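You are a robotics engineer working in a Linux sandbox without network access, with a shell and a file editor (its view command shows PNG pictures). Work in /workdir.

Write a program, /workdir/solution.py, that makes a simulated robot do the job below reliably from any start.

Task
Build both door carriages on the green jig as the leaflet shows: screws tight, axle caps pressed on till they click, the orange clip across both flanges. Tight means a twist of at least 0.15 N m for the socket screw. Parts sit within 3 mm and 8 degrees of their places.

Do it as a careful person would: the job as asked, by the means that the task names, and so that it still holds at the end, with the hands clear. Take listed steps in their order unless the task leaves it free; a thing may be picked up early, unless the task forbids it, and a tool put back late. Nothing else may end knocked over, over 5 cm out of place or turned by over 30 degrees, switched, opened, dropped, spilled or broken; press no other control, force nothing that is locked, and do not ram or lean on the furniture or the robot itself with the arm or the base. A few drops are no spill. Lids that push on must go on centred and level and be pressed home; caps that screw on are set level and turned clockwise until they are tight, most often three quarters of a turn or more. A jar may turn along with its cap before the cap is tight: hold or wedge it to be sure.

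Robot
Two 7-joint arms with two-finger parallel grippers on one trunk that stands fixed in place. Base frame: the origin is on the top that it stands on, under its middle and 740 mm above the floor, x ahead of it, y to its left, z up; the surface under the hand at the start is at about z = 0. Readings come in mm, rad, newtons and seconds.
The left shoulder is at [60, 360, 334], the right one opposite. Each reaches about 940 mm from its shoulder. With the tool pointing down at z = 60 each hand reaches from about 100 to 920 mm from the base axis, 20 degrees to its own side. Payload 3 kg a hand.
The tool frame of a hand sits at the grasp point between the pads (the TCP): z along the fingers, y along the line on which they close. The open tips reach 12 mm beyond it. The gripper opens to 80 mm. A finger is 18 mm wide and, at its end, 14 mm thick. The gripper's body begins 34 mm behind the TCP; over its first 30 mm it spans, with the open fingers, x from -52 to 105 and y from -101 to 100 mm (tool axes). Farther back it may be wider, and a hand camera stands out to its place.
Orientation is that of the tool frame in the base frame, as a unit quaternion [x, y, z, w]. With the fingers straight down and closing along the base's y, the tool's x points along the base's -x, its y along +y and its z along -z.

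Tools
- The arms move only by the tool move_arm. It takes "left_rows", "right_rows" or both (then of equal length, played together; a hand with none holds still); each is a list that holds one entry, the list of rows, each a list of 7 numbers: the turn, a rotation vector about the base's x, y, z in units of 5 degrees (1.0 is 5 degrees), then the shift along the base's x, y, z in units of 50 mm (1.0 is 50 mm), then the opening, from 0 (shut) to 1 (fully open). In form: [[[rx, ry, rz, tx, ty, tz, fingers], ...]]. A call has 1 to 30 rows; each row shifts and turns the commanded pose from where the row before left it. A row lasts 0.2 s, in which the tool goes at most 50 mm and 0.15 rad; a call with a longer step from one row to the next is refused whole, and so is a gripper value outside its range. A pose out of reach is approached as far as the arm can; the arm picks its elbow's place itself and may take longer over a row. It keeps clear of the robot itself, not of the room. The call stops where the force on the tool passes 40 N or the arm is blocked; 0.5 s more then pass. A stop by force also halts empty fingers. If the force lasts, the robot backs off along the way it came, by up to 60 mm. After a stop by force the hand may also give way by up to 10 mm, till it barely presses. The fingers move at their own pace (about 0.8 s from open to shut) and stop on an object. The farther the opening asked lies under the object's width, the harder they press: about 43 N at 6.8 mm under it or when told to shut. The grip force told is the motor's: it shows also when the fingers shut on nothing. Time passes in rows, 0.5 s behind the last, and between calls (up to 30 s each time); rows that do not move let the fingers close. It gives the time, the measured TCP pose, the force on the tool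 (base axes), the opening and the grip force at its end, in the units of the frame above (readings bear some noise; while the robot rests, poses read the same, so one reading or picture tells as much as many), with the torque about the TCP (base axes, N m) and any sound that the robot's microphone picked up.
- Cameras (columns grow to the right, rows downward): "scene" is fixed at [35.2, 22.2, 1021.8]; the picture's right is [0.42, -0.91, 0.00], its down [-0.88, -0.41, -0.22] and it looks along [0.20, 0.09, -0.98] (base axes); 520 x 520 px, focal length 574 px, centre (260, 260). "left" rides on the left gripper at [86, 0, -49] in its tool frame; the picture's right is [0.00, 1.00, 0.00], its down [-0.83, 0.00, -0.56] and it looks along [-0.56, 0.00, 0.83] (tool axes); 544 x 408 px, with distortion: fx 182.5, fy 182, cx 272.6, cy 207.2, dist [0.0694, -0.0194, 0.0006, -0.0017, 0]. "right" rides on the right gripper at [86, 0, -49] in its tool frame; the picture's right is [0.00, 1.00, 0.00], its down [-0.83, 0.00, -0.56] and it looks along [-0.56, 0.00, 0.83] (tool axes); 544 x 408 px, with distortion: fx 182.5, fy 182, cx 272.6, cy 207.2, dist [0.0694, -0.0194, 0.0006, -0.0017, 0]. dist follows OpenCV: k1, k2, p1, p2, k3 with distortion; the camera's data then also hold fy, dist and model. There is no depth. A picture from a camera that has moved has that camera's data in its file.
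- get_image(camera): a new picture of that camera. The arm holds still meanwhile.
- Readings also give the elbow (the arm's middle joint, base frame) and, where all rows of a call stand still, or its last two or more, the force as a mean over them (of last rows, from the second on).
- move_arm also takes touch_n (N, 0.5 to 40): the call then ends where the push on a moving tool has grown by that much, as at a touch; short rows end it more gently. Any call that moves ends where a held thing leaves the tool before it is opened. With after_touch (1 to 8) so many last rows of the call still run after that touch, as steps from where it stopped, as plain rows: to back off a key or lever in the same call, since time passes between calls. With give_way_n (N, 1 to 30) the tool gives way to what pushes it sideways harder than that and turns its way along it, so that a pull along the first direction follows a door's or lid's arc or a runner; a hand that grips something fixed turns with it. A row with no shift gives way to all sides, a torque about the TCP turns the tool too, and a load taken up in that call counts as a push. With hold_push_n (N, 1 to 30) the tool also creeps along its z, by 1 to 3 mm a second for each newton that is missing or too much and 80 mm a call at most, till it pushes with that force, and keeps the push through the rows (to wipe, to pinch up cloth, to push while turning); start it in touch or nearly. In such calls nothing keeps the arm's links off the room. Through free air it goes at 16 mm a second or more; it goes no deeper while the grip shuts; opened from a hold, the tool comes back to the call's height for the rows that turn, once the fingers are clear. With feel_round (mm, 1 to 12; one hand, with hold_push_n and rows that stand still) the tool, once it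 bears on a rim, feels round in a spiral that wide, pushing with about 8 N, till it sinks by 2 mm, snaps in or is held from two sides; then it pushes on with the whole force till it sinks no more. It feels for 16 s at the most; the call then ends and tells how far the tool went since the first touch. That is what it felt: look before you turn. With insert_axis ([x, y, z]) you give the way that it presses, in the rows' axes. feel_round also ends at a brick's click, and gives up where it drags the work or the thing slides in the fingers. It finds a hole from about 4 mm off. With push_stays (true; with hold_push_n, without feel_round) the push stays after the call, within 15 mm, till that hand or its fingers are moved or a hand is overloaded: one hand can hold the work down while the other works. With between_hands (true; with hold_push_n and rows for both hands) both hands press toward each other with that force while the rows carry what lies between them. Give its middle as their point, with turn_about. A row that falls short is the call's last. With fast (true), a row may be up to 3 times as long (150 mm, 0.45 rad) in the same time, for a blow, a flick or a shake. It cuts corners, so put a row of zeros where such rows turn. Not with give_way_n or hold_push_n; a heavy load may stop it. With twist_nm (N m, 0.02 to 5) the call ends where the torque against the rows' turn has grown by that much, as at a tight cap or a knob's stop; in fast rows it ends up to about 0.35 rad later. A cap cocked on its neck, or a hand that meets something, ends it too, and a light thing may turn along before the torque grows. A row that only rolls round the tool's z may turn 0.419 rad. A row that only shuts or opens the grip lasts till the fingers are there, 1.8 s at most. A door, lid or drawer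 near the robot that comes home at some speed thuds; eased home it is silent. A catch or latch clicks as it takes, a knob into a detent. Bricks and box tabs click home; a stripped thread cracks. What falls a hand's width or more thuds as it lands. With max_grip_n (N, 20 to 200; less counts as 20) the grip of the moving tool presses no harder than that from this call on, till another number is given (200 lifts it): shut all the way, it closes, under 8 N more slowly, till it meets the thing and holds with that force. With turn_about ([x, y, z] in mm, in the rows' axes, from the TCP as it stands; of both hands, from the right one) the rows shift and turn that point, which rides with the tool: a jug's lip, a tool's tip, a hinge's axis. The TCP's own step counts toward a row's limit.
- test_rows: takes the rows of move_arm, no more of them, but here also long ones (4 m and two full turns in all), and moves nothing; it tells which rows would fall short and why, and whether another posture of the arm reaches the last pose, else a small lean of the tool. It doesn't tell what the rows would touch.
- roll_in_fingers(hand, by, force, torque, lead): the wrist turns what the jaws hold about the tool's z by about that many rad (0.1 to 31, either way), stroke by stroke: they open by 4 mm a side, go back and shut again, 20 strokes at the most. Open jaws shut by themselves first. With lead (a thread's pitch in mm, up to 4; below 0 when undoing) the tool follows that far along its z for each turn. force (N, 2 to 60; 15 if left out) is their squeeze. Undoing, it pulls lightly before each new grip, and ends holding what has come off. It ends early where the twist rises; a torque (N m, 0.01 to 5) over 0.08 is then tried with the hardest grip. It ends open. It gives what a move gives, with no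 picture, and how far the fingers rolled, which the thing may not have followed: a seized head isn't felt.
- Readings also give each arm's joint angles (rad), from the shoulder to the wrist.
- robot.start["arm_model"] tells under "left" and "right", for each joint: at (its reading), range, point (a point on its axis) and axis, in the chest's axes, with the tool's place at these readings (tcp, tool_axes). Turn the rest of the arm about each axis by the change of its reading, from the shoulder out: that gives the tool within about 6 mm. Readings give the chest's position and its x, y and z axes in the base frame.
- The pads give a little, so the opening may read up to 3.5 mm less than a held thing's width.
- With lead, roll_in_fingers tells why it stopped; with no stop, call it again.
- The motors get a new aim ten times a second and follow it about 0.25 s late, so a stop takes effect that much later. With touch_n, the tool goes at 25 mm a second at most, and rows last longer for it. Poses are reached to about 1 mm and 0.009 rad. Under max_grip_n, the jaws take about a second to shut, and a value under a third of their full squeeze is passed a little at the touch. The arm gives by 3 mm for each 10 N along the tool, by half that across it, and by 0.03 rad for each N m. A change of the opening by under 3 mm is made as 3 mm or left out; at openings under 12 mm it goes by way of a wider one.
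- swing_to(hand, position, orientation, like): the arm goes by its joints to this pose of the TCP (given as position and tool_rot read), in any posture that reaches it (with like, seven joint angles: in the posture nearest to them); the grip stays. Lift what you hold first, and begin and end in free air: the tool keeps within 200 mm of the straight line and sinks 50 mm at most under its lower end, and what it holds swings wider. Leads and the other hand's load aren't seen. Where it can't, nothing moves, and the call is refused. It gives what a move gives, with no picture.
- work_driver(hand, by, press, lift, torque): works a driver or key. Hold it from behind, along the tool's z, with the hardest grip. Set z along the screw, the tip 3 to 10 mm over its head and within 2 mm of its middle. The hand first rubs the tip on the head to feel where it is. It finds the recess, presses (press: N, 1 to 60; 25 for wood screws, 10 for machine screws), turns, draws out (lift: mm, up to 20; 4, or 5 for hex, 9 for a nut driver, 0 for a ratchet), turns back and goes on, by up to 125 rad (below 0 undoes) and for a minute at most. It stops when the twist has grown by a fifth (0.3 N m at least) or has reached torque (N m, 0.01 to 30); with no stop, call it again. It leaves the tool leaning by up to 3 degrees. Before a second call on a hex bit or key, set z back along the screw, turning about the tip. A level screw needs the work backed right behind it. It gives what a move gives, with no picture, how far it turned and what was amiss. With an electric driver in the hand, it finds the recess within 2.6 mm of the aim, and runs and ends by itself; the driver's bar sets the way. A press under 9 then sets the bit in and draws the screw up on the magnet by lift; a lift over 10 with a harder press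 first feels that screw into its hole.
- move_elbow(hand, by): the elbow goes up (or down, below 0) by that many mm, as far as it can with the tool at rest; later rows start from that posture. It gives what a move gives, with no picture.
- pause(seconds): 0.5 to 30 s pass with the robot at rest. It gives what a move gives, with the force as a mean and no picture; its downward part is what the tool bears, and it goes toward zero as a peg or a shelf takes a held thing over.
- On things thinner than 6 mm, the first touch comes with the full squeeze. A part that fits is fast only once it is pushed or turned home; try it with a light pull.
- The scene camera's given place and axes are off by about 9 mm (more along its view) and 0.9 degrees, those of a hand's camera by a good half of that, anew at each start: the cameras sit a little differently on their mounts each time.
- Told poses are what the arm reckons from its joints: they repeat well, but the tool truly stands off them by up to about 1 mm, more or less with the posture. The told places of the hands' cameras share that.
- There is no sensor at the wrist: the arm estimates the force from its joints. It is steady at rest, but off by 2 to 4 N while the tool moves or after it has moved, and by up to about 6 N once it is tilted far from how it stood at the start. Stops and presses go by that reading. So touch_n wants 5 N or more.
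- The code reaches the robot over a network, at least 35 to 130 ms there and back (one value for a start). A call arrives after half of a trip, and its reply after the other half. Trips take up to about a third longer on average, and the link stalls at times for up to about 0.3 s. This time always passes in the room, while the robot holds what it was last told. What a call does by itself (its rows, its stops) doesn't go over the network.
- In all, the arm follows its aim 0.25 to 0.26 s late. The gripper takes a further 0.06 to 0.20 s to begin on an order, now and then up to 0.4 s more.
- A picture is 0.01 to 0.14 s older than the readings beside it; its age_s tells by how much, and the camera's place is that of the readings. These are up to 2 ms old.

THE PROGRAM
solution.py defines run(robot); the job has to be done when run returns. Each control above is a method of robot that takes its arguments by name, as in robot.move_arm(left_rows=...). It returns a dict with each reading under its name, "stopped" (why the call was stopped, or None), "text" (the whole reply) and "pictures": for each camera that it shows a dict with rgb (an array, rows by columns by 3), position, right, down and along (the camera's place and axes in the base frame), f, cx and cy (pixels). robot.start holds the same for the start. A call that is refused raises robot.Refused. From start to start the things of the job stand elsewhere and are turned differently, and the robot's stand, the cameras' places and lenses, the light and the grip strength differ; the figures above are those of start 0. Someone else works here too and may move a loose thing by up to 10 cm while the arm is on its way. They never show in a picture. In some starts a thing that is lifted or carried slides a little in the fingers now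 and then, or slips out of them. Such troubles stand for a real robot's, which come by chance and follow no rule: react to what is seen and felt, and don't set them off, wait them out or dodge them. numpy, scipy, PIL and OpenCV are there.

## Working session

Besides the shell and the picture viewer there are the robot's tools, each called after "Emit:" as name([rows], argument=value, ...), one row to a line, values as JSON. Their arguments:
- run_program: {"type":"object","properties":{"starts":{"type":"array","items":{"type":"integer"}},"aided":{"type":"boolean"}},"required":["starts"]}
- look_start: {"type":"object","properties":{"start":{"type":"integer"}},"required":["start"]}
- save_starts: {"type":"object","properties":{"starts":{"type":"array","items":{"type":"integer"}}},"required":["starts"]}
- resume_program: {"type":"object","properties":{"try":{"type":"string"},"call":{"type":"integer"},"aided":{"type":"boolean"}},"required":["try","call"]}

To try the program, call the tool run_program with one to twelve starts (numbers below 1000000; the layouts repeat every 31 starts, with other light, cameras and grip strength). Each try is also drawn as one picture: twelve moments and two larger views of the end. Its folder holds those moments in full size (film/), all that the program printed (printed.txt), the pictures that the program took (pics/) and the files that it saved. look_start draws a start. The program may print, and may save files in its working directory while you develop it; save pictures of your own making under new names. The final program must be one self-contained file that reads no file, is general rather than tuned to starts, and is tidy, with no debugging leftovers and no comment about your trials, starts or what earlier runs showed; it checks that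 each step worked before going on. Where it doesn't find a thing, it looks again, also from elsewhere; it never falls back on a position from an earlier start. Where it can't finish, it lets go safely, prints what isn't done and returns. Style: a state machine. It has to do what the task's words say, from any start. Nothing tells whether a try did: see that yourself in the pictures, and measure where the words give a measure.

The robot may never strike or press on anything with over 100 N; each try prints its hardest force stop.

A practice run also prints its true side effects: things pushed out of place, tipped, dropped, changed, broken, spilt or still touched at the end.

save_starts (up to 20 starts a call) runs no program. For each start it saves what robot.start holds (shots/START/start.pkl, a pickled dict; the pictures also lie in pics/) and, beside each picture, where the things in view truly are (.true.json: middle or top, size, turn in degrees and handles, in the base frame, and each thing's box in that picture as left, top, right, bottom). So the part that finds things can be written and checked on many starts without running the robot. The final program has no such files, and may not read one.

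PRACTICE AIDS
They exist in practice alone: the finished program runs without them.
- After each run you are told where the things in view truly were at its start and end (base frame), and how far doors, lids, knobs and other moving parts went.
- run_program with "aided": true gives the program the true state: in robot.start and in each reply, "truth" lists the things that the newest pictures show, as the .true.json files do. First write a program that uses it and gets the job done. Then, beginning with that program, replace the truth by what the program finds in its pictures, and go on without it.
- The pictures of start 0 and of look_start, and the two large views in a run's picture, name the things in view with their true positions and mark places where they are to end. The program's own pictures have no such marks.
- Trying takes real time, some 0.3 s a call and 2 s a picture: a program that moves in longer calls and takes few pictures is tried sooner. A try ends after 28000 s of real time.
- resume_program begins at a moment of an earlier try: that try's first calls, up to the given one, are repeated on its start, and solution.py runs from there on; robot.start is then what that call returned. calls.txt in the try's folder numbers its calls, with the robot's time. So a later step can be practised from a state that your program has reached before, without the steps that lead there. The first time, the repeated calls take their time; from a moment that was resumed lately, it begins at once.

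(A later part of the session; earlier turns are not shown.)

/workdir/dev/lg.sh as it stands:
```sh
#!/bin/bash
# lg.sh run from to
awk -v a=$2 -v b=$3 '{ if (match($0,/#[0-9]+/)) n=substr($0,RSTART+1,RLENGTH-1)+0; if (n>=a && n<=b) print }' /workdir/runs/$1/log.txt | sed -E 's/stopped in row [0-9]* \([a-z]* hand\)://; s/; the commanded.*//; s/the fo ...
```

```bash
cd /workdir; sed -n 1,700p src/90_job.py
```

```text
# --------------------------------------------------------------------------------------- state machine

TOUR = [                        # x, y, z, yaw and tilt of the right tool for the survey; the left one mirrors them
    (270, -560, 190, -45, 25), (380, -590, 200, -20, 0), (420, -380, 200, 0, 0), (330, -290, 190, 15, 25),
    (400, -200, 140, -50, 5), (400, -80, 200, 0, 0), (360, -60, 135, 170, 0), (330, -110, 130, 85, 0),
    (160, -100, 190, 65, 25), (290, 50, 180, 110, 20)]
SETTLED = np.array([1.5, 1.5, 0.01, 1e-4, 1e-4, 0.015])    # play of a thing whose place is known well
GRIPPED = np.array([1.0, 0.3, 0.01, 1e-4, 1e-4, 0.01])     # play of a part on the table between shut fingers
STEADY = np.array([0.2, 0.2, 0.2, 0.002, 0.002, 0.003])    # play of a carried part
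SLID = np.array([0.2, 0.2, 5.0, 0.002, 0.002, 0.003])      # the same if it has slid down in the fingers
TWIST = 0.2                     # N m that a tight screw has to stand
THREAD = 4.0                    # how far a screw sinks until it is tight
RUN_DOWN = 1.2 * 360 * THREAD / 1.25            # degrees of strokes that use up the thread, allowing for slip
MOST_SETBACKS = 20              # for one place; a detour counts as a part of one
MISHAPS = (Trouble, ArithmeticError, LookupError, ValueError, cv2.error)


class State(Enum):
    SURVEY = auto()             # calibrate the cameras and find everything
    CHOOSE = auto()             # decide which part to take next, and how
    SEARCH = auto()             # look for a part that is missing
    INSPECT = auto()            # find out how a part lies that has turned up
    SHOVE = auto()              # push a part out of a corner
    APPROACH = auto()           # go above the part and look at it closely
    PICK = auto()               # take it
    STAGE = auto()              # lay it down where it can be taken in a better grip
    CARRY = auto()              # bring it above its place
    FIT = auto()                # lower it by touch and let go
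    PRESS = auto()              # push a cap home that was let go before it clicked
    CHECK = auto()              # see that it sits in its place
    TIGHTEN = auto()            # turn a screw till it is tight
    REVIEW = auto()             # look over the finished work
    RECOVER = auto()            # get clear after trouble
    FINISH = auto()             # take the hands away and report
    END = auto()


def is_near(thing, seated):
    """Whether a located part is where a seated one would be, for all that its turn about its own axis may not show."""
    turn = gap(thing.pose, seated.pose)[1] if thing.kind.period else np.degrees(np.arccos(min(thing.pose[2, 2], 1)))
    return norm(thing.middle - seated.middle) < 3 and min(turn, abs(turn - thing.kind.period)) < 8


class Job:
    """Each state has a method of its name, which gives the next state or raises Trouble."""

    def __init__(self, robot):
        self.link, self.room = Link(robot), Room()
        self.arms = [Arm(self.link, self.room, side) for side in ('right', 'left')]
        self.planner = Planner(self.room)
        self.places, self.place = [], None
        self.grip, self.direct, self.turn = None, False, 0.0
        self.views = {arm: [] for arm in self.arms}
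        self.vetted = set()                     # loose parts that are known to stay within reach
        self.setbacks, self.trouble = Counter(), None
        self.sweeps = 0
        self.clicks = 0                         # heard before the present part was taken

    def step(self, state):
        try:
            return getattr(self, state.name.lower())()
        except MISHAPS as trouble:
            self.trouble = trouble
            if self.grip and type(trouble) is not Blocked:
                self.grip.thing.checked = False
            self.setbacks[self.place] += 1
            return State.FINISH if self.setbacks[self.place] > MOST_SETBACKS else State.RECOVER

    def use(self, arm):
        for self.arm in sorted(self.arms, key=lambda other: other is arm):
            if self.arm is not arm:
                self.arm.park()
        self.room.working = arm

    def survey(self):
        for self.arm in self.arms:
            x, _, z = self.arm.pose[:3, 3]
            if x > 435:
                self.arm.line(shifted(self.arm.pose, [430 - x, 0, max(310 - z, 0)]), 40)
        stray = 25 * self.setbacks[None]
        for arm in self.arms:
            self.use(arm)
            self.views[arm] = []
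            for x, y, z, yaw, tilt in TOUR:
                try:
                    arm.travel(tool_frame(x, y * arm.sign, z + stray / 2, yaw * arm.sign + stray, tilt), opening=80)
                except Blocked:
                    continue
                self.views[arm].append(arm.look())
            if len(self.views[arm]) < 5:
                raise Trouble(f'the {arm.side} camera could not be shown around')
            arm.camera.calibrate(self.views[arm])
        views = [view for arm in self.arms for view in self.views.pop(arm)]
        if not self.room.learn_fixtures(views) and (self.room.jig is None or not self.setbacks[None]):
            raise Trouble('the jig, the leaflet or the key was not found')
        while views:
            self.room.observe(views.pop(0))
        for thing in self.room.loose:
            thing.checked = True
        self.places = lay_out(self.room.jig)
        return State.CHOOSE

    def missing(self):
        """Kinds of which fewer parts are known than are still needed."""
        needed = Counter(place.kind for place in self.places if not place.part)
        return needed - Counter(thing.kind for thing in self.room.loose)

    def choose(self):
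        self.place, self.grip = next((place for place in self.places if not place.done), None), None
        if self.place is None:
            return State.REVIEW
        self.setbacks[self.place] += 0.03
        if self.setbacks[self.place] > MOST_SETBACKS:
            raise Trouble(f'too many tries for the {self.place.name}')
        if self.place.part:
            return State.TIGHTEN
        if not all(thing.checked for thing in self.room.loose):
            return State.INSPECT
        parts = [thing for thing in self.room.loose if thing.kind is self.place.kind]
        if not self.missing():
            self.room.traces, self.sweeps = [], 0
        elif self.room.traces or not parts or not self.sweeps:
            return State.SEARCH
        for thing in [thing for thing in self.room.loose if thing not in self.vetted]:
            on_jig = thing.middle[2] > 15 and self.room.jig.distance(thing.skin).min() < 25
            if on_jig or thing.astray is not None or self.planner.will_be_stranded(thing, self.places):
                self.grip, self.direct = self.planner.fetch([thing], self.place_for(thing.kind))
                self.direct &= thing.kind is self.place.kind
                if self.grip:
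                    break
            self.vetted.add(thing)
        else:
            self.grip, self.direct = self.planner.fetch(parts, self.place)
        if self.grip is None:
            for thing in parts:
                thing.checked = False
            self.planner.spoilt.clear()
            raise Trouble(f'no way to take a {self.place.kind.name}')
        return State.APPROACH if self.grip.shove is None else State.SHOVE

    def place_for(self, kind):
        places = [place for place in self.places if place.kind is kind]
        return next((place for place in places if not place.part), places[-1])

    def search(self):
        room = self.room
        if not room.traces:
            self.sweeps += 1
            if self.sweeps > 3:
                self.trouble = Trouble(f'no {self.place.kind.name} was found')
                return State.FINISH
            shift, room.mirages = (0, 45, -45)[self.sweeps - 1], []
            room.traces = [np.array([x + shift, y, 0.0]) for y in range(-660, 661, 165) for x in (90, 280, 470)]
        spot = min(room.traces, key=lambda trace: norm(trace - self.arm.pose[:3, 3]))
        room.traces = [trace for trace in room.traces if norm(trace - spot) > 30]
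        if view := self.look_at(spot, 240):
            room.observe(view)
            for kind in self.missing():
                room.find_clue(view, kind)
        return State.CHOOSE

    def look_at(self, point, distance, unlike=()):
        """A picture of a point by the arm that gets there best; None if neither does."""
        for _ in range(3):
            vantage = self.planner.vantage(point, distance, unlike)
            if vantage is None:
                break
            arm, pose, posture = vantage
            self.use(arm)
            try:
                with self.planner.trying(pose):
                    arm.travel(pose, posture, opening=80)
                return arm.look()
            except Bumped:
                raise
            except Blocked:
                continue
        return None

    def inspect(self):
        room, views = self.room, []
        clue = next(thing for thing in room.loose if not thing.checked)
        while len(views) < 3 and (view := self.look_at(clue.middle, 130 + 0.6 * clue.kind.radius, views)):
            views.append(view)
        room.loose.remove(clue)
        part = self.identify(clue, views)
        for place in self.places:
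            seat = Thing(place.kind, place.seat)
            if place.kind is clue.kind is self.place.kind and not place.part and norm(clue.middle - seat.middle) < 30:
                sightings = [found for view in views if (found := self.seated(seat, view))]
                if len(sightings) > 1 or part and is_near(part, seat):
                    self.place = place
                    return State.PRESS if self.unclicked else self.accept(sightings[0] if sightings else part)
        if part:
            room.loose.append(part)
        else:
            room.mirages.append(clue)
            room.traces.append(clue.middle * [1, 1, 0])
        return State.CHOOSE

    def identify(self, clue, views):
        """The part that the views show at a clue, or None."""
        room, kind = self.room, clue.kind
        if len(views) > 1:
            seen = locate(kind, [room.sight(view, kind) for view in views], clue.middle, room.things)
            if seen.sound and not room.is_taken(seen.thing):
                return settled(seen.thing)
        sightings = [room.refit(clue, view, ON_TOP, rough=(6, 3)) for view in views]
        borne_out = [seen for seen in sightings if seen.sound and seen.support > 0.45]
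        if np.isfinite(clue.doubt) and 2 * len(borne_out) >= len(views) and not room.is_taken(clue):
            clue.checked = True
            return clue
        return None

    def hover(self, opening):
        """Goes to where the way in to the part begins, if the robot can go on from there."""
        arm, grip = self.arm, self.grip
        if arm.reach(grip.hover, grip.pose):
            arm.travel(grip.hover, grip.posture, opening)
            if arm.reach(backed_off(grip.pose, 24), grip.pose) == 2:
                return
        raise Blocked(f'the {arm.side} arm cannot get at the {grip.thing.kind.name}')

    def shove(self):
        grip, start = self.grip, self.grip.pose
        self.use(grip.arm)
        with self.planner.trying(grip.hover):
            self.hover(0)
            self.arm.feel(start, 9)
            if gap(self.arm.pose, start)[0] > 2.5:
                raise Trouble(f'the fingers met something beside the {grip.thing.kind.name}')
            self.arm.feel(shifted(start, grip.shove), 9)
        self.setbacks[self.place] += 1
        grip.thing.pose = shifted(grip.thing.pose, 0.8 * (self.arm.pose - start)[:3, 3])
        grip.thing.checked = False
        self.arm.line(shifted(self.arm.pose, -4 * unit(grip.shove)))
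        self.arm.withdraw(40)
        return State.CHOOSE

    def approach(self):
        grip, thing, planned = self.grip, self.grip.thing, self.grip.pose
        self.use(grip.arm)
        with self.planner.trying(grip.hover):
            self.hover(grip.opening)
            view = self.arm.look()
            shown = thing in self.room.observe(view)
            seen = self.room.refit(thing, view, ON_TOP, rough=(6, 3) if thing.astray is None else ())
            fits = seen.outline > 0.45 and seen.support > 0.3 if thing.astray is None else seen.support > 0.15
            if thing not in self.room.loose or not (shown or fits):
                raise Trouble(f'the {thing.kind.name} is not where it was')
        thing.pose = seen.thing.pose
        distance, angle = gap(planned, grip.pose)
        if distance > 3 or angle > 6:
            self.setbacks[self.place] += 0.5
            self.vetted.discard(thing)
            return State.CHOOSE
        return State.PICK

    def pick(self):
        arm, grip, goal, kind = self.arm, self.grip, self.grip.pose, self.grip.thing.kind
        with self.planner.trying(grip.hover):
            arm.settle(backed_off(goal, 24))
            arm.feel(goal, 9)
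            if gap(arm.pose, goal)[0] > 2.5:
                raise Trouble(f'the fingers met something on their way to the {kind.name}')
            arm.grip(0)
            if not max(grip.width - 4, 1.5) < arm.opening < grip.width + (1.5 if self.direct else 5):
                raise Trouble(f'the fingers did not close on the {kind.name}')
        across = arm.pose[:3, 1]
        lying = shifted(goal @ grip.held, across * (across @ (arm.pose - goal)[:3, 3]))
        self.room.loose.remove(grip.thing)
        level = np.c_[np.cross(across, UP), across, UP]
        seen = self.room.refit(Thing(kind, lying), arm.look(), GRIPPED, axes=level)
        if seen.support < 0.12 and seen.fill < 0.3:
            self.room.traces.append(grip.thing.middle)
            self.planner.spoilt.append(grip.hover)
            raise Trouble(f'what the fingers closed on is no {kind.name}')
        arm.load = Thing(kind, inverse(arm.pose) @ (seen.thing.pose if seen.support > 0.3 else lying))
        self.clicks = self.link.clicks
        arm.withdraw(22)
        return State.CARRY if self.direct else State.STAGE

    def measure_load(self, view):
        """Updates how the part sits in the fingers."""
        held = Thing(self.arm.load.kind, view.tool @ self.arm.load.pose)
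        steady, slid = self.room.refit(held, view, STEADY), self.room.refit(held, view, SLID, rough=(10, 6, 3))
        if slid.support > max(steady.support + 0.08, 0.25) and gap(slid.thing.pose, held.pose)[0] > 1.3:
            self.arm.load.pose = inverse(view.tool) @ slid.thing.pose

    def stage(self):
        arm, grip = self.arm, self.grip
        self.setbacks[self.place] += 0.5
        self.measure_load(arm.look())
        pose, posture, lying = self.planner.lay_down(grip, self.place_for(arm.load.kind))
        with self.planner.trying(pose):
            arm.travel(backed_off(pose, 25), posture)
        arm.line(backed_off(pose, 12))
        arm.feel(pose, 6, step=2)
        lying.doubt, lying.checked = 3, grip.thing.checked and grip.thing.astray is None
        self.room.loose.append(lying)
        arm.grip(loosened(grip.width) + 6)
        arm.withdraw(40)
        return State.CHOOSE

    def over_seat(self, height):
        """The tool pose that holds the part so far above its seat."""
        return shifted(self.place.seat @ frame(yaw=self.turn) @ inverse(self.arm.load.pose), height * UP)

    def above_seat(self):
        """How far the part still is above its seat."""
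        return (self.arm.pose - self.over_seat(0))[2, 3]

    def line_up(self):
        """Measures the part and what is to carry it in one picture, and sets the one right over the other."""
        view = self.arm.look()
        self.measure_load(view)
        for carrier in {carrier for carrier, _ in self.place.anchors}:
            seen = self.room.refit(carrier.part, view, SETTLED)
            if seen.support > 0.3:
                carrier.part.pose = seen.thing.pose
        self.arm.settle(self.over_seat(self.place.entry + 4), 12)

    def carry(self):
        arm = self.arm
        cost, self.turn, posture = self.planner.seating(arm, arm.load, self.grip.width, self.place, -2)
        if not np.isfinite(cost):
            return State.STAGE
        with self.planner.trying(self.over_seat(self.place.hover)):
            arm.travel(self.over_seat(self.place.hover), posture)
        self.line_up()
        return State.FIT

    def fit(self):
        arm, place = self.arm, self.place
        try:
            self.line_up()
            if place.kind is CAP:
                self.snap_on()
            else:
                self.set_down()
            arm.grip(loosened(self.grip.width))
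        except Dropped:
            arm.grip(loosened(self.grip.width))
        arm.withdraw(40, 10)
        return State.CHECK

    def lower(self, height, force, step):
        self.arm.feel(shifted(self.arm.pose, (height - self.above_seat()) * UP), force, step)

    @property
    def unclicked(self):
        """Whether the part at hand is a cap that has yet to click."""
        return self.place.kind is CAP and self.link.clicks == self.clicks

    def set_down(self):
        place = self.place
        for _ in range(2):
            self.lower(place.drop - 1, place.push, 2)
            if self.above_seat() > place.drop + 3:
                self.measure_load(self.arm.look())
            if self.above_seat() < place.drop + 3:
                break
            self.arm.feel_round(4, 8)
        if self.above_seat() > place.drop + 3:
            raise Trouble(f'the {place.name} did not go down')
        if place.kind is CLIP:
            self.centre_clip()
            self.lower(-4, place.push, 1)

    def centre_clip(self):
        """Slides the clip to its place along the flanges, where nothing guides it."""
        arm, along = self.arm, self.place.seat[:3, 0]
        off = along @ (self.over_seat(0) - arm.pose)[:3, 3]
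        if abs(off) > 1.2:
            arm.line(shifted(arm.pose, 4 * UP))
            arm.feel(shifted(arm.pose, off * along), 20, 2)

    def snap_on(self):
        self.lower(0, self.place.push, 2)
        if self.unclicked:
            self.arm.feel_round(4, 25)
        if self.unclicked and self.above_seat() < 3:
            self.lower(-7, 28, 1)
        if self.unclicked:
            raise Trouble(f'the {self.place.name} did not click')

    def press(self):
        arm, pose, posture = self.planner.thumb(self.place.seat @ frame(z=11.7))
        self.use(arm)
        arm.travel(shifted(pose, 35 * UP), posture, opening=13)
        arm.grip(0)
        arm.settle(shifted(pose, 12 * UP))
        arm.feel(shifted(pose, -8 * UP), 30, 1.5)
        arm.withdraw(40)
        arm.grip(40)
        if self.unclicked:
            self.room.traces.append(self.place.seat[:3, 3])
            raise Trouble(f'the {self.place.name} did not click')
        return State.CHECK

    def seated(self, thing, view):
        """The thing as the view shows it if it sits at that pose, else None."""
        play, rough = (ON_TOP, (16, 8, 4)) if thing.kind is CLIP else (SETTLED, ())      # a clip can slide far
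        seen = self.room.refit(thing, view, play, rough)
        there = seen.support > 0.26 and seen.fill > 0.12 and gap(seen.thing.pose, thing.pose)[0] < 3.3
        return seen.thing if there else None

    def confirm(self, thing):
        """Like seated, by a look from where the hand is and, if need be, by one from another side."""
        view = self.arm.look()
        found = self.seated(thing, view)
        if not found and (view := self.look_at(thing.middle, 130, [view])):
            found = self.seated(thing, view)
        return found

    def check(self):
        place = self.place
        if self.unclicked and self.confirm(Thing(CAP, shifted(place.seat, 2 * UP))):
            return State.PRESS
        part = None if self.unclicked else self.confirm(Thing(place.kind, place.seat))
        if not part:
            self.room.traces.append(place.seat[:3, 3])
            raise Trouble(f'the {place.name} does not sit in its place')
        return self.accept(part)

    def accept(self, part):
        self.place.part, self.place.done = part, part.kind is not SCREW
        self.room.fitted.append(part)
        return State.CHOOSE

    def tighten(self):
        place = self.place
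        arm, pose, posture = self.planner.wrench(place.seat)
        self.use(arm)
        with self.planner.trying(shifted(pose, 35 * UP)):
            arm.travel(shifted(pose, 35 * UP), posture, opening=19)
            if not place.turned:
                seen = self.room.refit(place.part, arm.look(), SETTLED)
                place.part.pose = seen.thing.pose if seen.support > 0.3 else place.seat
            pose[:2, 3] = place.part.pose[:2, 3]
            self.wind(pose @ frame(yaw=-STROKE / 2))
            arm.line(shifted(arm.pose, 35 * UP), rests=1)
            if not self.has_sunk(place.part):
                raise Trouble(f'the {place.name} jams')
        place.part.pose, place.done = shifted(place.part.pose, -THREAD * UP), True
        return State.CHOOSE

    def wind(self, start):
        """Runs the screw down with all the twist that the fingers have, and then proves it tight three times."""
        arm, place, proofs = self.arm, self.place, 0
        arm.settle(shifted(start, 14 * UP))
        arm.feel(start, 9)
        for _ in range(40):
            if gap(arm.pose, start)[0] > 2.5:
                raise Trouble('the fingers did not get down around the screw')
            arm.grip(0)
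            if not 9 < arm.opening < 14:
                raise Trouble('the fingers did not close on the screw')
            proving = place.turned > RUN_DOWN
            proofs += arm.roll(STROKE, twist_nm=TWIST if proving else 1.0) and proving
            arm.grip(19)
            if proofs == 3:
                return
            turned = np.degrees(turn_between(start, arm.pose) @ start[:3, 2])
            place.turned += turned
            arm.roll(-turned)
            if gap(arm.pose, start)[0] > 1:
                arm.line(start)
        raise Trouble(f'the {place.name} did not get tight')

    def has_sunk(self, screw):
        """Whether a look shows the screw drawn down by its thread rather than standing on it."""
        view = self.arm.look()
        standing, sunk = (self.room.refit(Thing(SCREW, shifted(screw.pose, -depth * UP)), view, STEADY)
                          for depth in (0, THREAD))
        return sunk.support > standing.support

    def review(self):
        doubtful, views = self.places, {carriage: [] for carriage in self.places[:2]}
        for carriage in self.places[:2] * 2:
            if doubtful and (view := self.look_at(carriage.part.middle, 150, views[carriage])):
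                views[carriage].append(view)
                doubtful = [place for place in doubtful if not self.seated(place.part, view)]
        if not doubtful:
            return State.FINISH
        for place in doubtful:
            place.done = False
        self.trouble = Trouble('not seen in place at the end')
        if any(place.kind not in (CAP, CLIP) for place in doubtful):
            return State.FINISH
        for place in doubtful:
            self.room.fitted.remove(place.part)
            self.room.traces.append(place.part.middle)
            place.part = None
        raise self.trouble

    def recover(self):
        arm = self.arm
        over_seat = self.direct and self.grip and norm((arm.pose - self.place.seat)[:2, 3]) < 45
        if not arm.load and arm.order == 0:
            arm.grip(max(arm.opening + 7, 20))
        if arm.pose[2, 3] < 90:
            with suppress(Blocked):
                arm.withdraw(50)
        if not self.places:
            return State.SURVEY
        if isinstance(self.trouble, Dropped) and over_seat:
            return State.CHECK
        return State.STAGE if arm.load else State.CHOOSE

    def finish(self):
        undone = [place.name for place in self.places if not place.done] if self.places else ['everything']
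        print(f'Not done: {", ".join(undone)} ({self.trouble}).' if undone else 'Both carriages are built.')
        for _ in range(3):
            with suppress(*MISHAPS):
                if self.recover() is State.STAGE:
                    self.stage()
                break
        for arm in sorted(self.arms, key=lambda arm: arm is not self.arm):
            with suppress(*MISHAPS):
                arm.park()
        return State.END


def run(robot):
    job, state = Job(robot), State.SURVEY
    while state is not State.END:
        state = job.step(state)
```

```bash
cd /workdir; dev/lg.sh 061_start320 150 245 | head -150
```

```text
 #150 229.7 r n=5  at [338,54.7,75.8] F[-1,0.6,0.5] op 28.8  
== CHECK block on the left bracket #150
 #151 look r [42]
 refit block ['SETTLED'] moved [0.1,0,0] turn [0,0,0] sup 0.73 out 0.89 fill 1.00 -> [323.2,55.1,33] -89.5 TRUE d=[0.8,0.9,0] yaw=-90.0 tilt=0
== CHOOSE block on the left bracket #151
 grip block [194.4,-225.5,11] left direct=False yaw -151 tilt -0 shove False astray False at [0,0,16] w 51 op 66.0 cost 4.9 cpu 0.8
== APPROACH block on the right bracket #151
 #152 235.4 r n=21  at [353,-600,252.1] F[-2.3,0.5,1.4] op 28.8  
 #153 237.4 swing r n=0  at [327.7,-618,257.4] F[-1.3,1.2,1.5] op 28.8  
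 #154 238.8 r n=4  at [245,-654.7,269.9] F[0.2,2.2,0.2] op 28.8  
 #155 test left hand would fall short: row 1,2 (row 1: joint 2,4 at its end (1 is at the shoulder); short by 746.0 mm and 2.164 rad; another posture of the arm reaches the last pose)
 #156 245.2 l n=28  at [417.4,22.4,259.5] F[2.4,1.5,0.6] op 66.1  
 #157 248.4 l n=13  at [194.3,-225.7,70.8] F[1.9,0.2,0.5] op 66.1  
 #158 250.1 swing l n=0  at [194.5,-225.6,70.7] F[0.8,-0.6,1.2] op 66.1  
 #159 test every row is in reach
 #160 look l [43]
 refit block ['ON_TOP'] moved [0,0,0] turn [0,0,-0.1] sup 0.66 out 0.93 fill 0.98 -> [194.7,-225.6,11] 28.9 TRUE d=[0.3,0.6,0] yaw=29.0 tilt=0
== PICK block on the right bracket #160
 #161 251.6 l n=3  at [196,-225,39.8] F[2.1,-0.8,1.9] op 66.1  
 #162 252.6 l n=2  at [195.4,-225.8,39.9] F[2.1,-0.1,1.3] op 66.1  
 #163 253.5 l n=2  at [194.8,-224.7,39.7] F[1.9,0.1,0.7] op 66.1  
 #164 255.3 l n=6 {'touch_n': 9} at [195.9,-225.4,14.8] F[1.3,0.5,2] op 66.1  
 #165 257.0 l n=1  at [195.8,-225.5,16] F[1.1,0.8,1.9] op 50.5  
 #166 look l [44]
 refit block ['GRIPPED'] moved [0.4,0,0] turn [0,0,0] sup 0.46 out 0.84 fill 0.93 -> [195.3,-225.9,11] 28.8 TRUE d=[-0.3,-0.1,0] yaw=29.0 tilt=0
 #167 258.3 l n=3  at [195.6,-225.6,37.6] F[0.8,0,0.4] op 50.5  
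== STAGE block on the right bracket #167
 #168 look l [45]
 refit block ['STEADY'] moved [-0.1,-0.1,0] turn [0,0,0] sup 0.45 out 0.84 fill 0.93 -> [194.9,-226.2,32.5] 28.8 TRUE d=[0.1,0.2,0.5] yaw=29.0 tilt=0
 refit block ['SLID'] moved [-0.1,-0.1,0.1] turn [0,0,0] sup 0.45 out 0.84 fill 0.93 -> [194.9,-226.2,32.6] 28.8 TRUE d=[0.1,0.2,0.4] yaw=29.0 tilt=0
 #169 261.5 l n=11  at [210.5,-240,40.7] F[0.8,0,0.7] op 50.5  
 #170 262.3 l n=1  at [211,-239.9,28.4] F[1.2,1.4,1] op 50.5  
 #171 264.3 l n=7 {'touch_n': 6} at [210.6,-239.5,16] F[1.5,1.6,2.2] op 50.5  
 #172 265.2 l n=1  at [210.6,-239.4,15.9] F[1.7,1.3,0.9] op 63.5  
 #173 266.6 l n=4  at [210.2,-239.8,55.4] F[2.1,0.3,-0.2] op 63.5  
== CHOOSE block on the right bracket #173
 grip block [210,-240.2,11] left direct=True yaw -90 tilt -11 shove False astray False at [0,0.8,16] w 22 op 37.0 cost 2.7 cpu 0.1
== APPROACH block on the right bracket #173
 #174 test every row is in reach
 #175 270.2 l n=14  at [210.6,-233.9,70.6] F[0.4,0.3,-0.3] op 37.5  
 #176 test every row is in reach
 #177 look l [46]
 refit block ['ON_TOP'] moved [0,0,0] turn [0,0,0] sup 0.74 out 0.90 fill 1.00 -> [209.5,-240,11] 0.2 TRUE d=[0.5,0,0] yaw=0.0 tilt=0
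== PICK block on the right bracket #177
 #178 271.7 l n=3  at [209.9,-236.2,39.5] F[0.8,0.6,0.7] op 37.5  
 #179 272.7 l n=2  at [209.8,-236.3,39.7] F[0.8,0.6,0.7] op 37.5  
 #180 274.6 l n=7 {'touch_n': 9} at [209.9,-239.9,15.6] F[1.4,-0.3,2.4] op 37.5  
 #181 275.8 l n=1  at [210,-239.8,15.5] F[1.5,-0.4,2.1] op 21.6  
 #182 look l [47]
 refit block ['GRIPPED'] moved [-0.1,-0.4,0] turn [0,0,-0.3] sup 0.53 out 0.95 fill 1.00 -> [209.5,-240.4,11] -0.1 TRUE d=[0.5,0.4,0] yaw=-1.0 tilt=0
 #183 277.1 l n=3  at [210.5,-237.6,37.5] F[0.5,0.4,0.1] op 21.6  
== CARRY block on the right bracket #183
 #184 282.5 l n=23  at [323.2,-95.3,73.9] F[-0.1,-1,2.4] op 21.6  
 #185 look l [48]
 refit block ['STEADY'] moved [0,0,-0.1] turn [0,0,0] sup 0.47 out 0.96 fill 1.00 -> [322.1,-95.6,69.4] -90.4 TRUE d=[0.9,0.6,-0.4] yaw=-91.0 tilt=0
 refit block ['SLID'] moved [-0.1,0,-0.2] turn [0,0,0] sup 0.46 out 0.96 fill 1.00 -> [322.1,-95.5,69.3] -90.4 TRUE d=[0.9,0.5,-0.3] yaw=-91.0 tilt=0
 refit bracket ['SETTLED'] moved [0.5,-0.1,0] turn [0,0,0.1] sup 0.45 out 0.74 fill 0.98 -> [316.1,-95.7,31] -90.5 TRUE d=[-0.1,0.7,0] yaw=-91.0 tilt=0
 #186 284.0 l n=4  at [324,-95.5,47.2] F[1.7,-0.3,2.1] op 21.6  
== FIT block on the right bracket #186
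 #187 look l [49]
 refit block ['STEADY'] moved [0,0,-0.1] turn [0,0,0] sup 0.50 out 0.97 fill 1.00 -> [323.2,-95.7,42.6] -90.4 TRUE d=[0.8,-0.3,0.4] yaw=-91.0 tilt=0
 refit block ['SLID'] moved [0,0,-0.2] turn [0,0,0] sup 0.54 out 0.96 fill 1.00 -> [323.2,-95.7,42.5] -90.4 TRUE d=[0.8,-0.3,0.5] yaw=-91.0 tilt=0
 refit bracket ['SETTLED'] moved [0.1,0.1,0] turn [0,0,0] sup 0.40 out 0.48 fill 0.88 -> [316.1,-95.5,31] -90.5 TRUE d=[-0.1,0.5,0] yaw=-91.0 tilt=0
 #188 285.1 l n=2  at [323.8,-96.5,47.6] F[1.4,0.1,1.6] op 21.6  
 #189 286.1 l n=2  at [324.4,-95.3,47.6] F[1.7,-0.1,1.6] op 21.6  
 #190 288.2 l n=6 {'touch_n': 7.0} at [323.7,-95.2,37.7] F[2.5,-0.1,2.8] op 21.6  [" TOUCH
 #191 289.1 l n=1  at [324,-94.9,37.6] F[2.8,-0.3,2.4] op 28.6  
 #192 290.7 l n=5  at [327.9,-94.5,77.5] F[1.8,0.5,1.4] op 28.6  
== CHECK block on the right bracket #192
 #193 look l [50]
 refit block ['SETTLED'] moved [0,0.3,0] turn [0,0,-0.6] sup 0.57 out 0.89 fill 1.00 -> [323.1,-95.3,33] -91.1 TRUE d=[0.9,0.3,0] yaw=-91.0 tilt=0
== CHOOSE block on the right bracket #193
 grip screw [465,-218.6,5.4] left direct=False yaw 146 tilt -0 shove False astray False at [21.6,0,14.2] w 13 op 28.0 cost 1.6 cpu 1.0
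== APPROACH screw in the left bracket #193
 #194 test every row is in reach
 #195 293.9 l n=7  at [473.2,-223.6,69.4] F[1.8,0,1.6] op 28.6  
 #196 test every row is in reach
 #197 look l [51]
 refit screw ['ON_TOP'] moved [0,0,0] turn [0,0,0] sup 0.69 out 0.79 fill 0.98 -> [465.1,-218.6,5.4] -33.3 TRUE d=[0.9,-0.4,-0.4] yaw=-158.0 tilt=79
== PICK screw in the left bracket #197
 #198 295.4 l n=3  at [472.9,-223,37.5] F[1.5,1.4,0.1] op 28.6  
 #199 297.2 l n=6 {'touch_n': 9} at [472.4,-224,14.3] F[0.3,-0.3,2.1] op 28.6  
 #200 298.2 l n=1  at [472.4,-224,14.2] F[0.3,-0.2,2.1] op 12.3  
 #201 look l [52]
 refit screw ['GRIPPED'] moved [0,0,0] turn [0,0,0] sup 0.58 out 0.67 fill 1.00 -> [464.6,-219.4,5.4] -33.3 TRUE d=[0.4,0.4,-0.4] yaw=-161.0 tilt=79
 #202 299.4 l n=3  at [473.2,-224,36.4] F[1.1,0.2,0] op 12.3  
== STAGE screw in the left bracket #202
 #203 look l [53]
 refit screw ['STEADY'] moved [0,0,0] turn [0,0,0] sup 0.63 out 0.89 fill 1.00 -> [465.1,-219.6,27.7] -32.9 TRUE d=[0.9,-0.4,0.3] yaw=-161.0 tilt=79
 refit screw ['SLID'] moved [0,0,0] turn [0,0,0] sup 0.63 out 0.89 fill 1.00 -> [465.1,-219.6,27.7] -32.9 TRUE d=[0.9,-0.4,0.3] yaw=-161.0 tilt=79
 #204 304.4 l n=19  at [414.6,-212.2,39.6] F[2.7,-0.4,0.8] op 12.3  
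 #205 305.3 l n=1  at [415,-212.8,26] F[2,-0.9,0.8] op 12.3  
 #206 307.4 l n=6 {'touch_n': 6} at [414.7,-212.5,14.1] F[2.2,0.1,2.1] op 12.3  [" TOUCH
 #207 308.4 l n=1  at [414.6,-212.5,14] F[1.9,-0.1,1.6] op 25.3  
 #208 309.8 l n=4  at [414.6,-212.5,54.3] F[0.9,1,-0.5] op 25.3  
== CHOOSE screw in the left bracket #208
 grip screw [410,-220.2,5.4] left direct=True yaw 60 tilt 41 shove False astray False at [24.2,0,16.7] w 13 op 28.0 cost 3.9 cpu 0.2
== APPROACH screw in the left bracket #208
 #209 test every row is in reach
 #210 316.0 l n=27  at [425.7,-194,67.5] F[1.6,2.6,2.1] op 28.3  
 #211 test every row is in reach
 #212 look l [54]
 refit screw ['ON_TOP'] moved [0,0,0] turn [0,0,0.1] sup 0.66 out 0.63 fill 0.79 -> [409.8,-220.3,5.4] 59.9 TRUE d=[0.2,0.3,-0.4] yaw=-65.0 tilt=79
== PICK screw in the left bracket #212
 #213 317.5 l n=3  at [420.3,-203.2,39.2] F[2.6,2.8,2.2] op 28.3  
 #214 319.5 l n=7 {'touch_n': 9} at [416.1,-209.9,17.2] F[0.6,3.1,2.6] op 28.3  
 #215 320.5 l n=1  at [416.1,-209.9,17.1] F[0.6,2.9,2.7] op 12.1  
 #216 look l [55]
 refit screw ['GRIPPED'] moved [-0.1,0.2,0] turn [0,0,-0.1] sup 0.52 out 0.66 fill 0.97 -> [409.6,-220.1,5.4] 59.9 TRUE d=[0.4,0.1,0.6] yaw=-64.0 tilt=79
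 #217 321.8 l n=3  at [419.8,-203.3,37.8] F[2.3,2.9,1.2] op 12.1  
== CARRY screw in the left bracket #217
 #218 328.4 l n=28  at [402.2,4.1,49.5] F[1.6,0.8,0.7] op 12.0  
 #219 331.2 l n=11  at [319.4,55.2,88.4] F[1.4,1.3,1.4] op 12.0  
 #220 333.3 swing l n=0  at [319.2,55,85.1] F[-0.2,2.1,1.9] op 12.0  
 #221 look l [56]
 refit screw ['STEADY'] moved [0,0,0] turn [0,0,0] sup 0.23 out 0.26 fill 0.87 -> [309.7,54.5,71.1] -179.9 TRUE d=[-2.7,0.5,-2.1] yaw=16.0 tilt=9
 refit screw ['SLID'] moved [0,0,-3.6] turn [0,0,0] sup 0.33 out 0.41 fill 0.93 -> [309.7,54.5,67.5] -179.9 TRUE d=[-2.7,0.5,1.5] yaw=16.0 tilt=9
 refit bracket ['SETTLED'] moved [-0.2,0,0] turn [0,0,0.2] sup 0.47 out 0.44 fill 0.97 -> [316,55,31] -89.3 TRUE d=[0,0,0] yaw=-89.0 tilt=0
 #222 334.7 l n=3  at [319,55.6,69.8] F[1.2,2,2.1] op 12.0  
== FIT screw in the left bracket #222
 #223 look l [57]
 refit screw ['STEADY'] moved [0,0,0] turn [0,0,0] sup 0.37 out 0.53 fill 0.99 -> [309.4,55.1,52.6] -178.9 TRUE d=[-2.4,-0.1,1.4] yaw=17.0 tilt=9
 refit screw ['SLID'] moved [0,0,0.1] turn [0,0,0] sup 0.37 out 0.53 fill 0.99 -> [309.4,55.1,52.7] -178.9 TRUE d=[-2.4,-0.1,1.3] yaw=17.0 tilt=9
 refit bracket ['SETTLED'] moved [0,0.2,0] turn [0,0,0.1] sup 0.48 out 0.47 fill 0.93 -> [316,55.1,31] -89.1 TRUE d=[0,-0.1,0] yaw=-89.0 tilt=0
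 #224 335.8 l n=2  at [319,55.5,70.9] F[1.1,2.1,1.7] op 12.0  
 #225 337.6 l n=9 {'touch_n': 7.0} at [320,55.4,64.2] F[2.2,1.9,3.6] op 11.9  [" TOUCH
 #226 look l [58]
 refit screw ['STEADY'] moved [0,0,0] turn [0,0,0] sup 0.36 out 0.38 fill 0.99 -> [310.4,54.8,46.8] -179.4 TRUE d=[-3.4,0.2,2.2] yaw=18.0 tilt=12
 refit screw ['SLID'] moved [0,0,0.2] turn [0,0,0] sup 0.38 out 0.37 fill 0.99 -> [310.4,54.8,47] -179.4 TRUE d=[-3.4,0.2,2] yaw=18.0 tilt=12
 #227 354.9 l n=3 {'hold_push_n': 8,'feel_round': 4} at [318.6,58.4,54.1] F[1.4,-2.4,10.1] op 12.1  ['the left tool went since the first touch: [-2,2.9,-9.4]']
 #228 355.6 l n=1 {'touch_n': 7.0} at [318.6,58.4,54] F[1.6,-2.5,9.9] op 12.1  
 #229 357.0 l n=1  at [318.8,58.3,54.1] F[1.6,0.3,2.6] op 19.1  
 #230 358.8 l n=6  at [330.1,60.3,89.3] F[1,2.3,0.6] op 19.1  
== CHECK screw in the left bracket #230
 #231 look l [59]
 refit screw ['SETTLED'] moved [0,-0.3,0] turn [0,0,0] sup 0.35 out 0.12 fill 0.33 -> [309.4,54.8,35] -89.1 TRUE d=[7.6,4.2,6] yaw=69.0 tilt=76
== CHOOSE screw in the left bracket #231
== TIGHTEN screw in the left bracket #231
 #232 361.1 l n=8  at [310.1,54.6,87.1] F[1.4,0.7,2.8] op 19.1 T[-0.16,0.06,01] g0.1 
 #233 look l [60]
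 refit screw ['SETTLED'] moved [-0.6,-1.3,0] turn [0,0,0] sup 0.17 out 0.01 fill 0.13 -> [308.8,53.5,35] -89.1 TRUE d=[8.2,5.5,6] yaw=69.0 tilt=76
 #234 363.2 l n=7  at [310.3,55,65.9] F[3.7,0.3,1.7] op 19.1 T[-0.24,0.17,0.22] g0.1 
 #235 364.6 l n=4 {'touch_n': 9} at [309.4,55.2,52.9] F[3.4,0.1,2.1] op 19.1 T[-0.17,0.1,0.01] g0.1 
 #236 365.7 l n=1  at [309.5,55.1,53] F[3,0.1,2.1] op 5.0 T[-0.21,0.1,0.04] g20.0 
 !! TROUBLE the fingers did not close on the screw
== RECOVER screw in the left bracket #236
 #237 366.7 l n=1  at [309.5,55.2,52.9] F[2.8,0.3,1.7] op 20.0  
 #238 368.2 l n=5  at [309.4,55.9,102.1] F[3,1.3,-0.5] op 20.0  
== CHOOSE screw in the left bracket #238
== TIGHTEN screw in the left bracket #238
```

```bash
cd /workdir; cat dev/rec.py; cat tmp/x10.py; cat dev/spy.py
```

```text
import sys; sys.path.insert(0,'/workdir/dev')
from data import *
S=load(); np.set_printoptions(suppress=True,linewidth=200,precision=1)
from sol import *
KINDS={k.name:k for k in (BRACKET,BLOCK,SCREW,WHEEL,CAP,CLIP,JIG,TABS,KEY,HOLDER,LEAFLET,STAND,WALL)}
NAMES = {'bracket': 'roller bracket', 'block': 'anti-jump block', 'wheel': 'door wheel', 'clip': 'pair clip', 'cap': 'axle cap', 'screw': 'socket screw'}
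class Run:
    def __init__(s,name):
        s.d=pickle.load(open(glob.glob(f'/workdir/runs/{name}*/rec.pkl')[0] if '_' not in name else f'/workdir/runs/{name}/rec.pkl','rb')); s.rec=s.d['rec']; s.cams={}
        for side,c in s.d['cams'].items(): s.cams[side]=Camera(); s.cams[side].__dict__.update(c)
        for side,c in s.cams.items():
            if c.told_mount is None:
                sh=c.shift; c.__init__(); c.calibrate([s.view(i) for i,r in enumerate(s.rec) if r['side']==side and r['state']=='SURVEY']); c.shift=sh
    def view(s,i):
        r=s.rec[i]; return View(s.cams[r['side']],dict(r['pic'],rgb=cv2.imdecode(r['png'],1)),r['told'],r['opening'],r['others'])
    def held(s,i,v):
        n,P=s.rec[i]['load']; return Thing(KINDS[n],v.tool@P)
    def fitted(s,i):
        return [Thing(KINDS[n.split()[0] if ' on ' in n or ' in ' in n else n.split()[-1]],P) for n,P in s.rec[i]['fitted']]
    def true(s,i,th):
        c=[t for t in s.rec[i]['truth'] if t['name']==NAMES[th.kind.name]]
        return min(c,key=lambda t:norm(np.array(t['centre'])-th.middle)) if c else None
    def room(s,i):
        class R: start=dict(s.d['start'])
        link=Link(R); room=Room(); arms=[Arm(link,room,x) for x in ('right','left')]; r=s.rec[i]
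        room.fixtures=[Thing(KINDS[n],P) for n,P in s.d['fixtures']]; room.jig=Thing(JIG,r['jig']); room.loose=[Thing(KINDS[k[0]],*k[1:]) for k in r['loose']]; room.fitted=s.fitted(i)
        for a,q in zip(arms,r['joints']):
            a.camera=s.cams[a.side]; put(a,q)
            if a.side==r['side']:
                room.working=a; a.load=r['load'] and Thing(KINDS[r['load'][0]],r['load'][1]); link.readings[a.side+'_opening']=r['opening']
        return room,arms
def put(a,q):
    P=a.chain.forward(q[None])[0][0]; L=a.link.readings; L[a.side+'_joint angles']=q; L[a.side+'_position']=P[:3,3]; L[a.side+'_tool_rot']=Rotation.from_matrix(P[:3,:3]).as_quat()
def crop(v,centre,things=(),half=45,size=360,text='',blockers=()):
    c=np.round(v.project(np.array(centre,float))); z=size/(2*half)
    im=cv2.warpAffine(v.rgb,np.c_[np.eye(2)*z,size/2-c*z],(size,size),flags=cv2.INTER_CUBIC)
    for t,col in zip(things,[(255,0,255),(0,255,255),(255,255,0),(0,255,0)]*9):
        p,_=visible_edges(v,t,[b for b in list(things)+list(blockers) if b is not t and norm(b.middle-t.middle)>5])
        for q in (v.project(carry(t.pose,p))-c)*z+size/2: cv2.circle(im,tuple(np.round(q*8).astype(int)),10,col,-1,cv2.LINE_AA,3)
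    cv2.putText(im,text,(4,14),0,0.45,(255,255,0),1); return im

def _run(robot):
    j = restore(robot, '053_start57', 706); t = time.time()
    drive(j, State.CHOOSE, lambda j, s: time.time() - t > 900)


# ---- development spy (not part of the final program)
import pickle, time, os, sys, traceback
LOGF = open('log.txt', 'w', buffering=1); REC = []; CTX = {'state': None, 'job': None, 'truth': []}
def say(*a): print(*a, file=LOGF)
def r1(v): return np.round(np.array(v, float), 1).tolist()
NAMES = {'bracket': 'roller bracket', 'block': 'anti-jump block', 'wheel': 'door wheel', 'clip': 'pair clip', 'cap': 'axle cap', 'screw': 'socket screw', 'jig': 'jig'}
def true_of(th):
    c = [t for t in CTX['truth'] if t['name'] == NAMES.get(th.kind.name)]
    if not c: return ''
    t = min(c, key=lambda t: norm(np.array(t['centre']) - th.middle))
    return f"TRUE d={r1(np.array(t['centre']) - th.middle)} yaw={t['yaw']} tilt={t['tilt']}"
_call = Link.call
def call(s, control, **k):
    t = time.time()
    try: r = _call(s, control, **k)
    except Blocked as e: say('      REFUSED', e); raise
    if control == 'get_image': CTX['img'] = r; return r
    if control == 'test_rows':
        CTX['n'] = CTX.get('n', 0) + 1; say(f"      #{CTX['n']} test", r['text'][:400].replace('\n', ' | ')); return r
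    side = k.get('hand') or ('left' if 'left_rows' in k else 'right'); rows = k.get(side + '_rows', [[]])[0]
    o = {a: b for a, b in k.items() if not a.endswith('_rows') and a not in ('hand', 'like', 'orientation', 'position', 'insert_axis')}
    extra = [l[:150] for l in r['text'].split('\n') if not l.startswith(('left', 'right', 'chest', 'clock', 'stops so', 'hardest press'))]
    CTX['n'] = CTX.get('n', 0) + 1
    say(f"      #{CTX['n']} {r['clock']:.1f} {control[:5]} {side[0]} n={len(rows)} {o or ''} at {r[side + '_position']} F{r[side + '_wrist_force']} op {r[side + '_opening']} {CTX['state'] == 'TIGHTEN' and 'T%s g%s' % (r[side + '_wrist_torque'], r[side + '_finger_force']) or ''} {extra or ''}")
    CTX['text'] = r['text']
    return r
Link.call = call
def look(s):
    o = s.link.call('get_image', camera=s.side); CTX['truth'] = o.get('truth', []); CTX['n'] = CTX.get('n', 0) + 1
    others = np.vstack([arm.balls(arm.joints) for arm in s.room.arms if arm is not s])
    v = View(s.camera, o['pictures'][s.side], s.told, s.opening, others); j = CTX['job']
    REC.append(dict(n=CTX['n'], state=CTX['state'], side=s.side, told=s.told, opening=s.opening, others=others, truth=CTX['truth'], pic={a: b for a, b in o['pictures'][s.side].items() if a != 'rgb'},
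        png=cv2.imencode('.png', np.asarray(o['pictures'][s.side]['rgb']))[1], place=j.place and j.place.name, load=s.load and (s.load.kind.name, s.load.pose.copy()), joints=[a.joints for a in j.arms],
        loose=[(t.kind.name, t.pose.copy(), t.doubt, t.checked, t.astray) for t in j.room.loose], fitted=[(p.name, p.part.pose.copy()) for p in j.places if p.part], jig=j.room.jig and j.room.jig.pose.copy()))
    say(f"      #{CTX['n']} look {s.side[0]} [{len(REC) - 1}]")
    return v
Arm.look = look
_refit = Room.refit
def refit(s, thing, view, play, *a, **k):
    seen = _refit(s, thing, view, play, *a, **k); nm = [n for n, v in globals().items() if v is play]
    say(f"    refit {thing.kind.name} {nm} moved {r1(seen.thing.middle - thing.middle)} turn {r1(np.degrees(turn_between(thing.pose, seen.thing.pose)))} sup {seen.support:.2f} out {seen.outline:.2f} fill {seen.fill:.2f} -> {r1(seen.thing.middle)} {heading(seen.thing.pose):.1f}", true_of(seen.thing))
    return seen
Room.refit = refit
_locate = locate
def locate(kind, *a):
    seen = _locate(kind, *a); t = seen.thing
    say(f"    locate {kind.name} {r1(t.middle)} tilt {np.degrees(np.arccos(t.pose[2, 2].clip(-1, 1))):.0f} out {seen.outline:.2f} sup {seen.support:.2f} shown {seen.shown:.2f}", true_of(t)); return seen
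_step = Job.step
def step(s, state):
    CTX['state'], CTX['job'] = state.name, s; t = time.process_time(); old = s.trouble
    say(f"== {state.name} {s.place and s.place.name} #{CTX.get('n', 0)}")
    new = _step(s, state)
    if s.trouble is not old and not isinstance(s.trouble, Trouble): print(''.join(traceback.format_exception(s.trouble))[-600:])
    if s.trouble is not old: say('  !! TROUBLE', s.trouble); CTX.setdefault('troubles', []).append(f"#{CTX['n']} {state.name} {s.place and s.place.kind.name}: {str(s.trouble)[:70]}")
    if state is State.SURVEY: say('  loose', [(t.kind.name, r1(t.middle), round(float(t.doubt), 1)) for t in s.room.loose], 'missing', {k.name: n for k, n in s.missing().items()})
    if state is State.CHOOSE and new in (State.APPROACH, State.SHOVE):
        g = s.grip; say(f"  grip {g.thing.kind.name} {r1(g.thing.middle)} {g.arm.side} direct={s.direct} yaw {heading(g.pose @ frame(pitch=180)):.0f} tilt {np.degrees(np.arcsin(g.pose[2, 0])):.0f} shove {g.shove is not None and r1(g.shove)} astray {g.thing.astray is not None} at {r1(g.local[:3, 3])} w {g.width} op {g.opening} cost {g.cost:.1f} cpu {time.process_time() - t:.1f}")
    CTX.setdefault('count', Counter())[state.name] += 1
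    return new
Job.step = step
_run = run
def run(robot):
    t = time.time()
    try: _run(robot)
    except Exception: say(traceback.format_exc()); print(traceback.format_exc()[-700:])
    j = CTX['job']
    pickle.dump(dict(rec=REC, start={k: v for k, v in robot.start.items() if k != 'pictures'}, cams={a.side: a.camera.__dict__ for a in j.arms}, fixtures=[(t.kind.name, t.pose) for t in j.room.fixtures]), open('rec.pkl', 'wb'))
    c = CTX.get('count', Counter())
    print(f"clock {j.link.readings['clock']:.0f} real {time.time() - t:.0f} cpu {time.process_time():.0f} calls {CTX['n']} stage {c['STAGE']} search {c['SEARCH']} inspect {c['INSPECT']} shove {c['SHOVE']} approach {c['APPROACH']}")
    for x in CTX.get('troubles', [])[:8]: print(x)
def restore(robot, name, n):
    """a Job as it stood at the look numbered n of an earlier run"""
    d = pickle.load(open(f'/workdir/runs/{name}/rec.pkl', 'rb')); r = [x for x in d['rec'] if x['n'] <= n][-1]
    nxt = [x for x in d['rec'] if x['n'] > n and x['state'] != 'SURVEY']
    if r['state'] in ('SURVEY', 'CHECK', 'TIGHTEN'): r = dict(nxt[0], side=r['side'], load=None)
    for k in ('arm_model',): robot.start[k] = d['start'][k]
    KINDS = {k.name: k for k in (BRACKET, BLOCK, SCREW, WHEEL, CAP, CLIP, JIG, TABS, KEY, HOLDER, LEAFLET, STAND, WALL)}
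    j = Job(robot); room = j.room; CTX['job'] = j; CTX['n'] = n
    for a in j.arms:
        a.camera.__dict__.update(d['cams'][a.side])
        if a.side == r['side']: j.arm = room.working = a
    room.fixtures = [Thing(KINDS[k], P) for k, P in d['fixtures']]; room.jig = Thing(JIG, r['jig']); room.loose = [Thing(KINDS[k[0]], *k[1:]) for k in r['loose']]
    j.places = lay_out(room.jig)
    for p in j.places:
        if p.name in dict(r['fitted']):
            p.part = Thing(p.kind, dict(r['fitted'])[p.name]); room.fitted.append(p.part); p.done = p.kind is not SCREW or p.part.pose[2, 3] < 20
    j.place = next((p for p in j.places if not p.done), None)
    return j
def drive(j, state, until=lambda j, s: False):
    while state is not State.END and not until(j, state): state = j.step(state)
    return state
```

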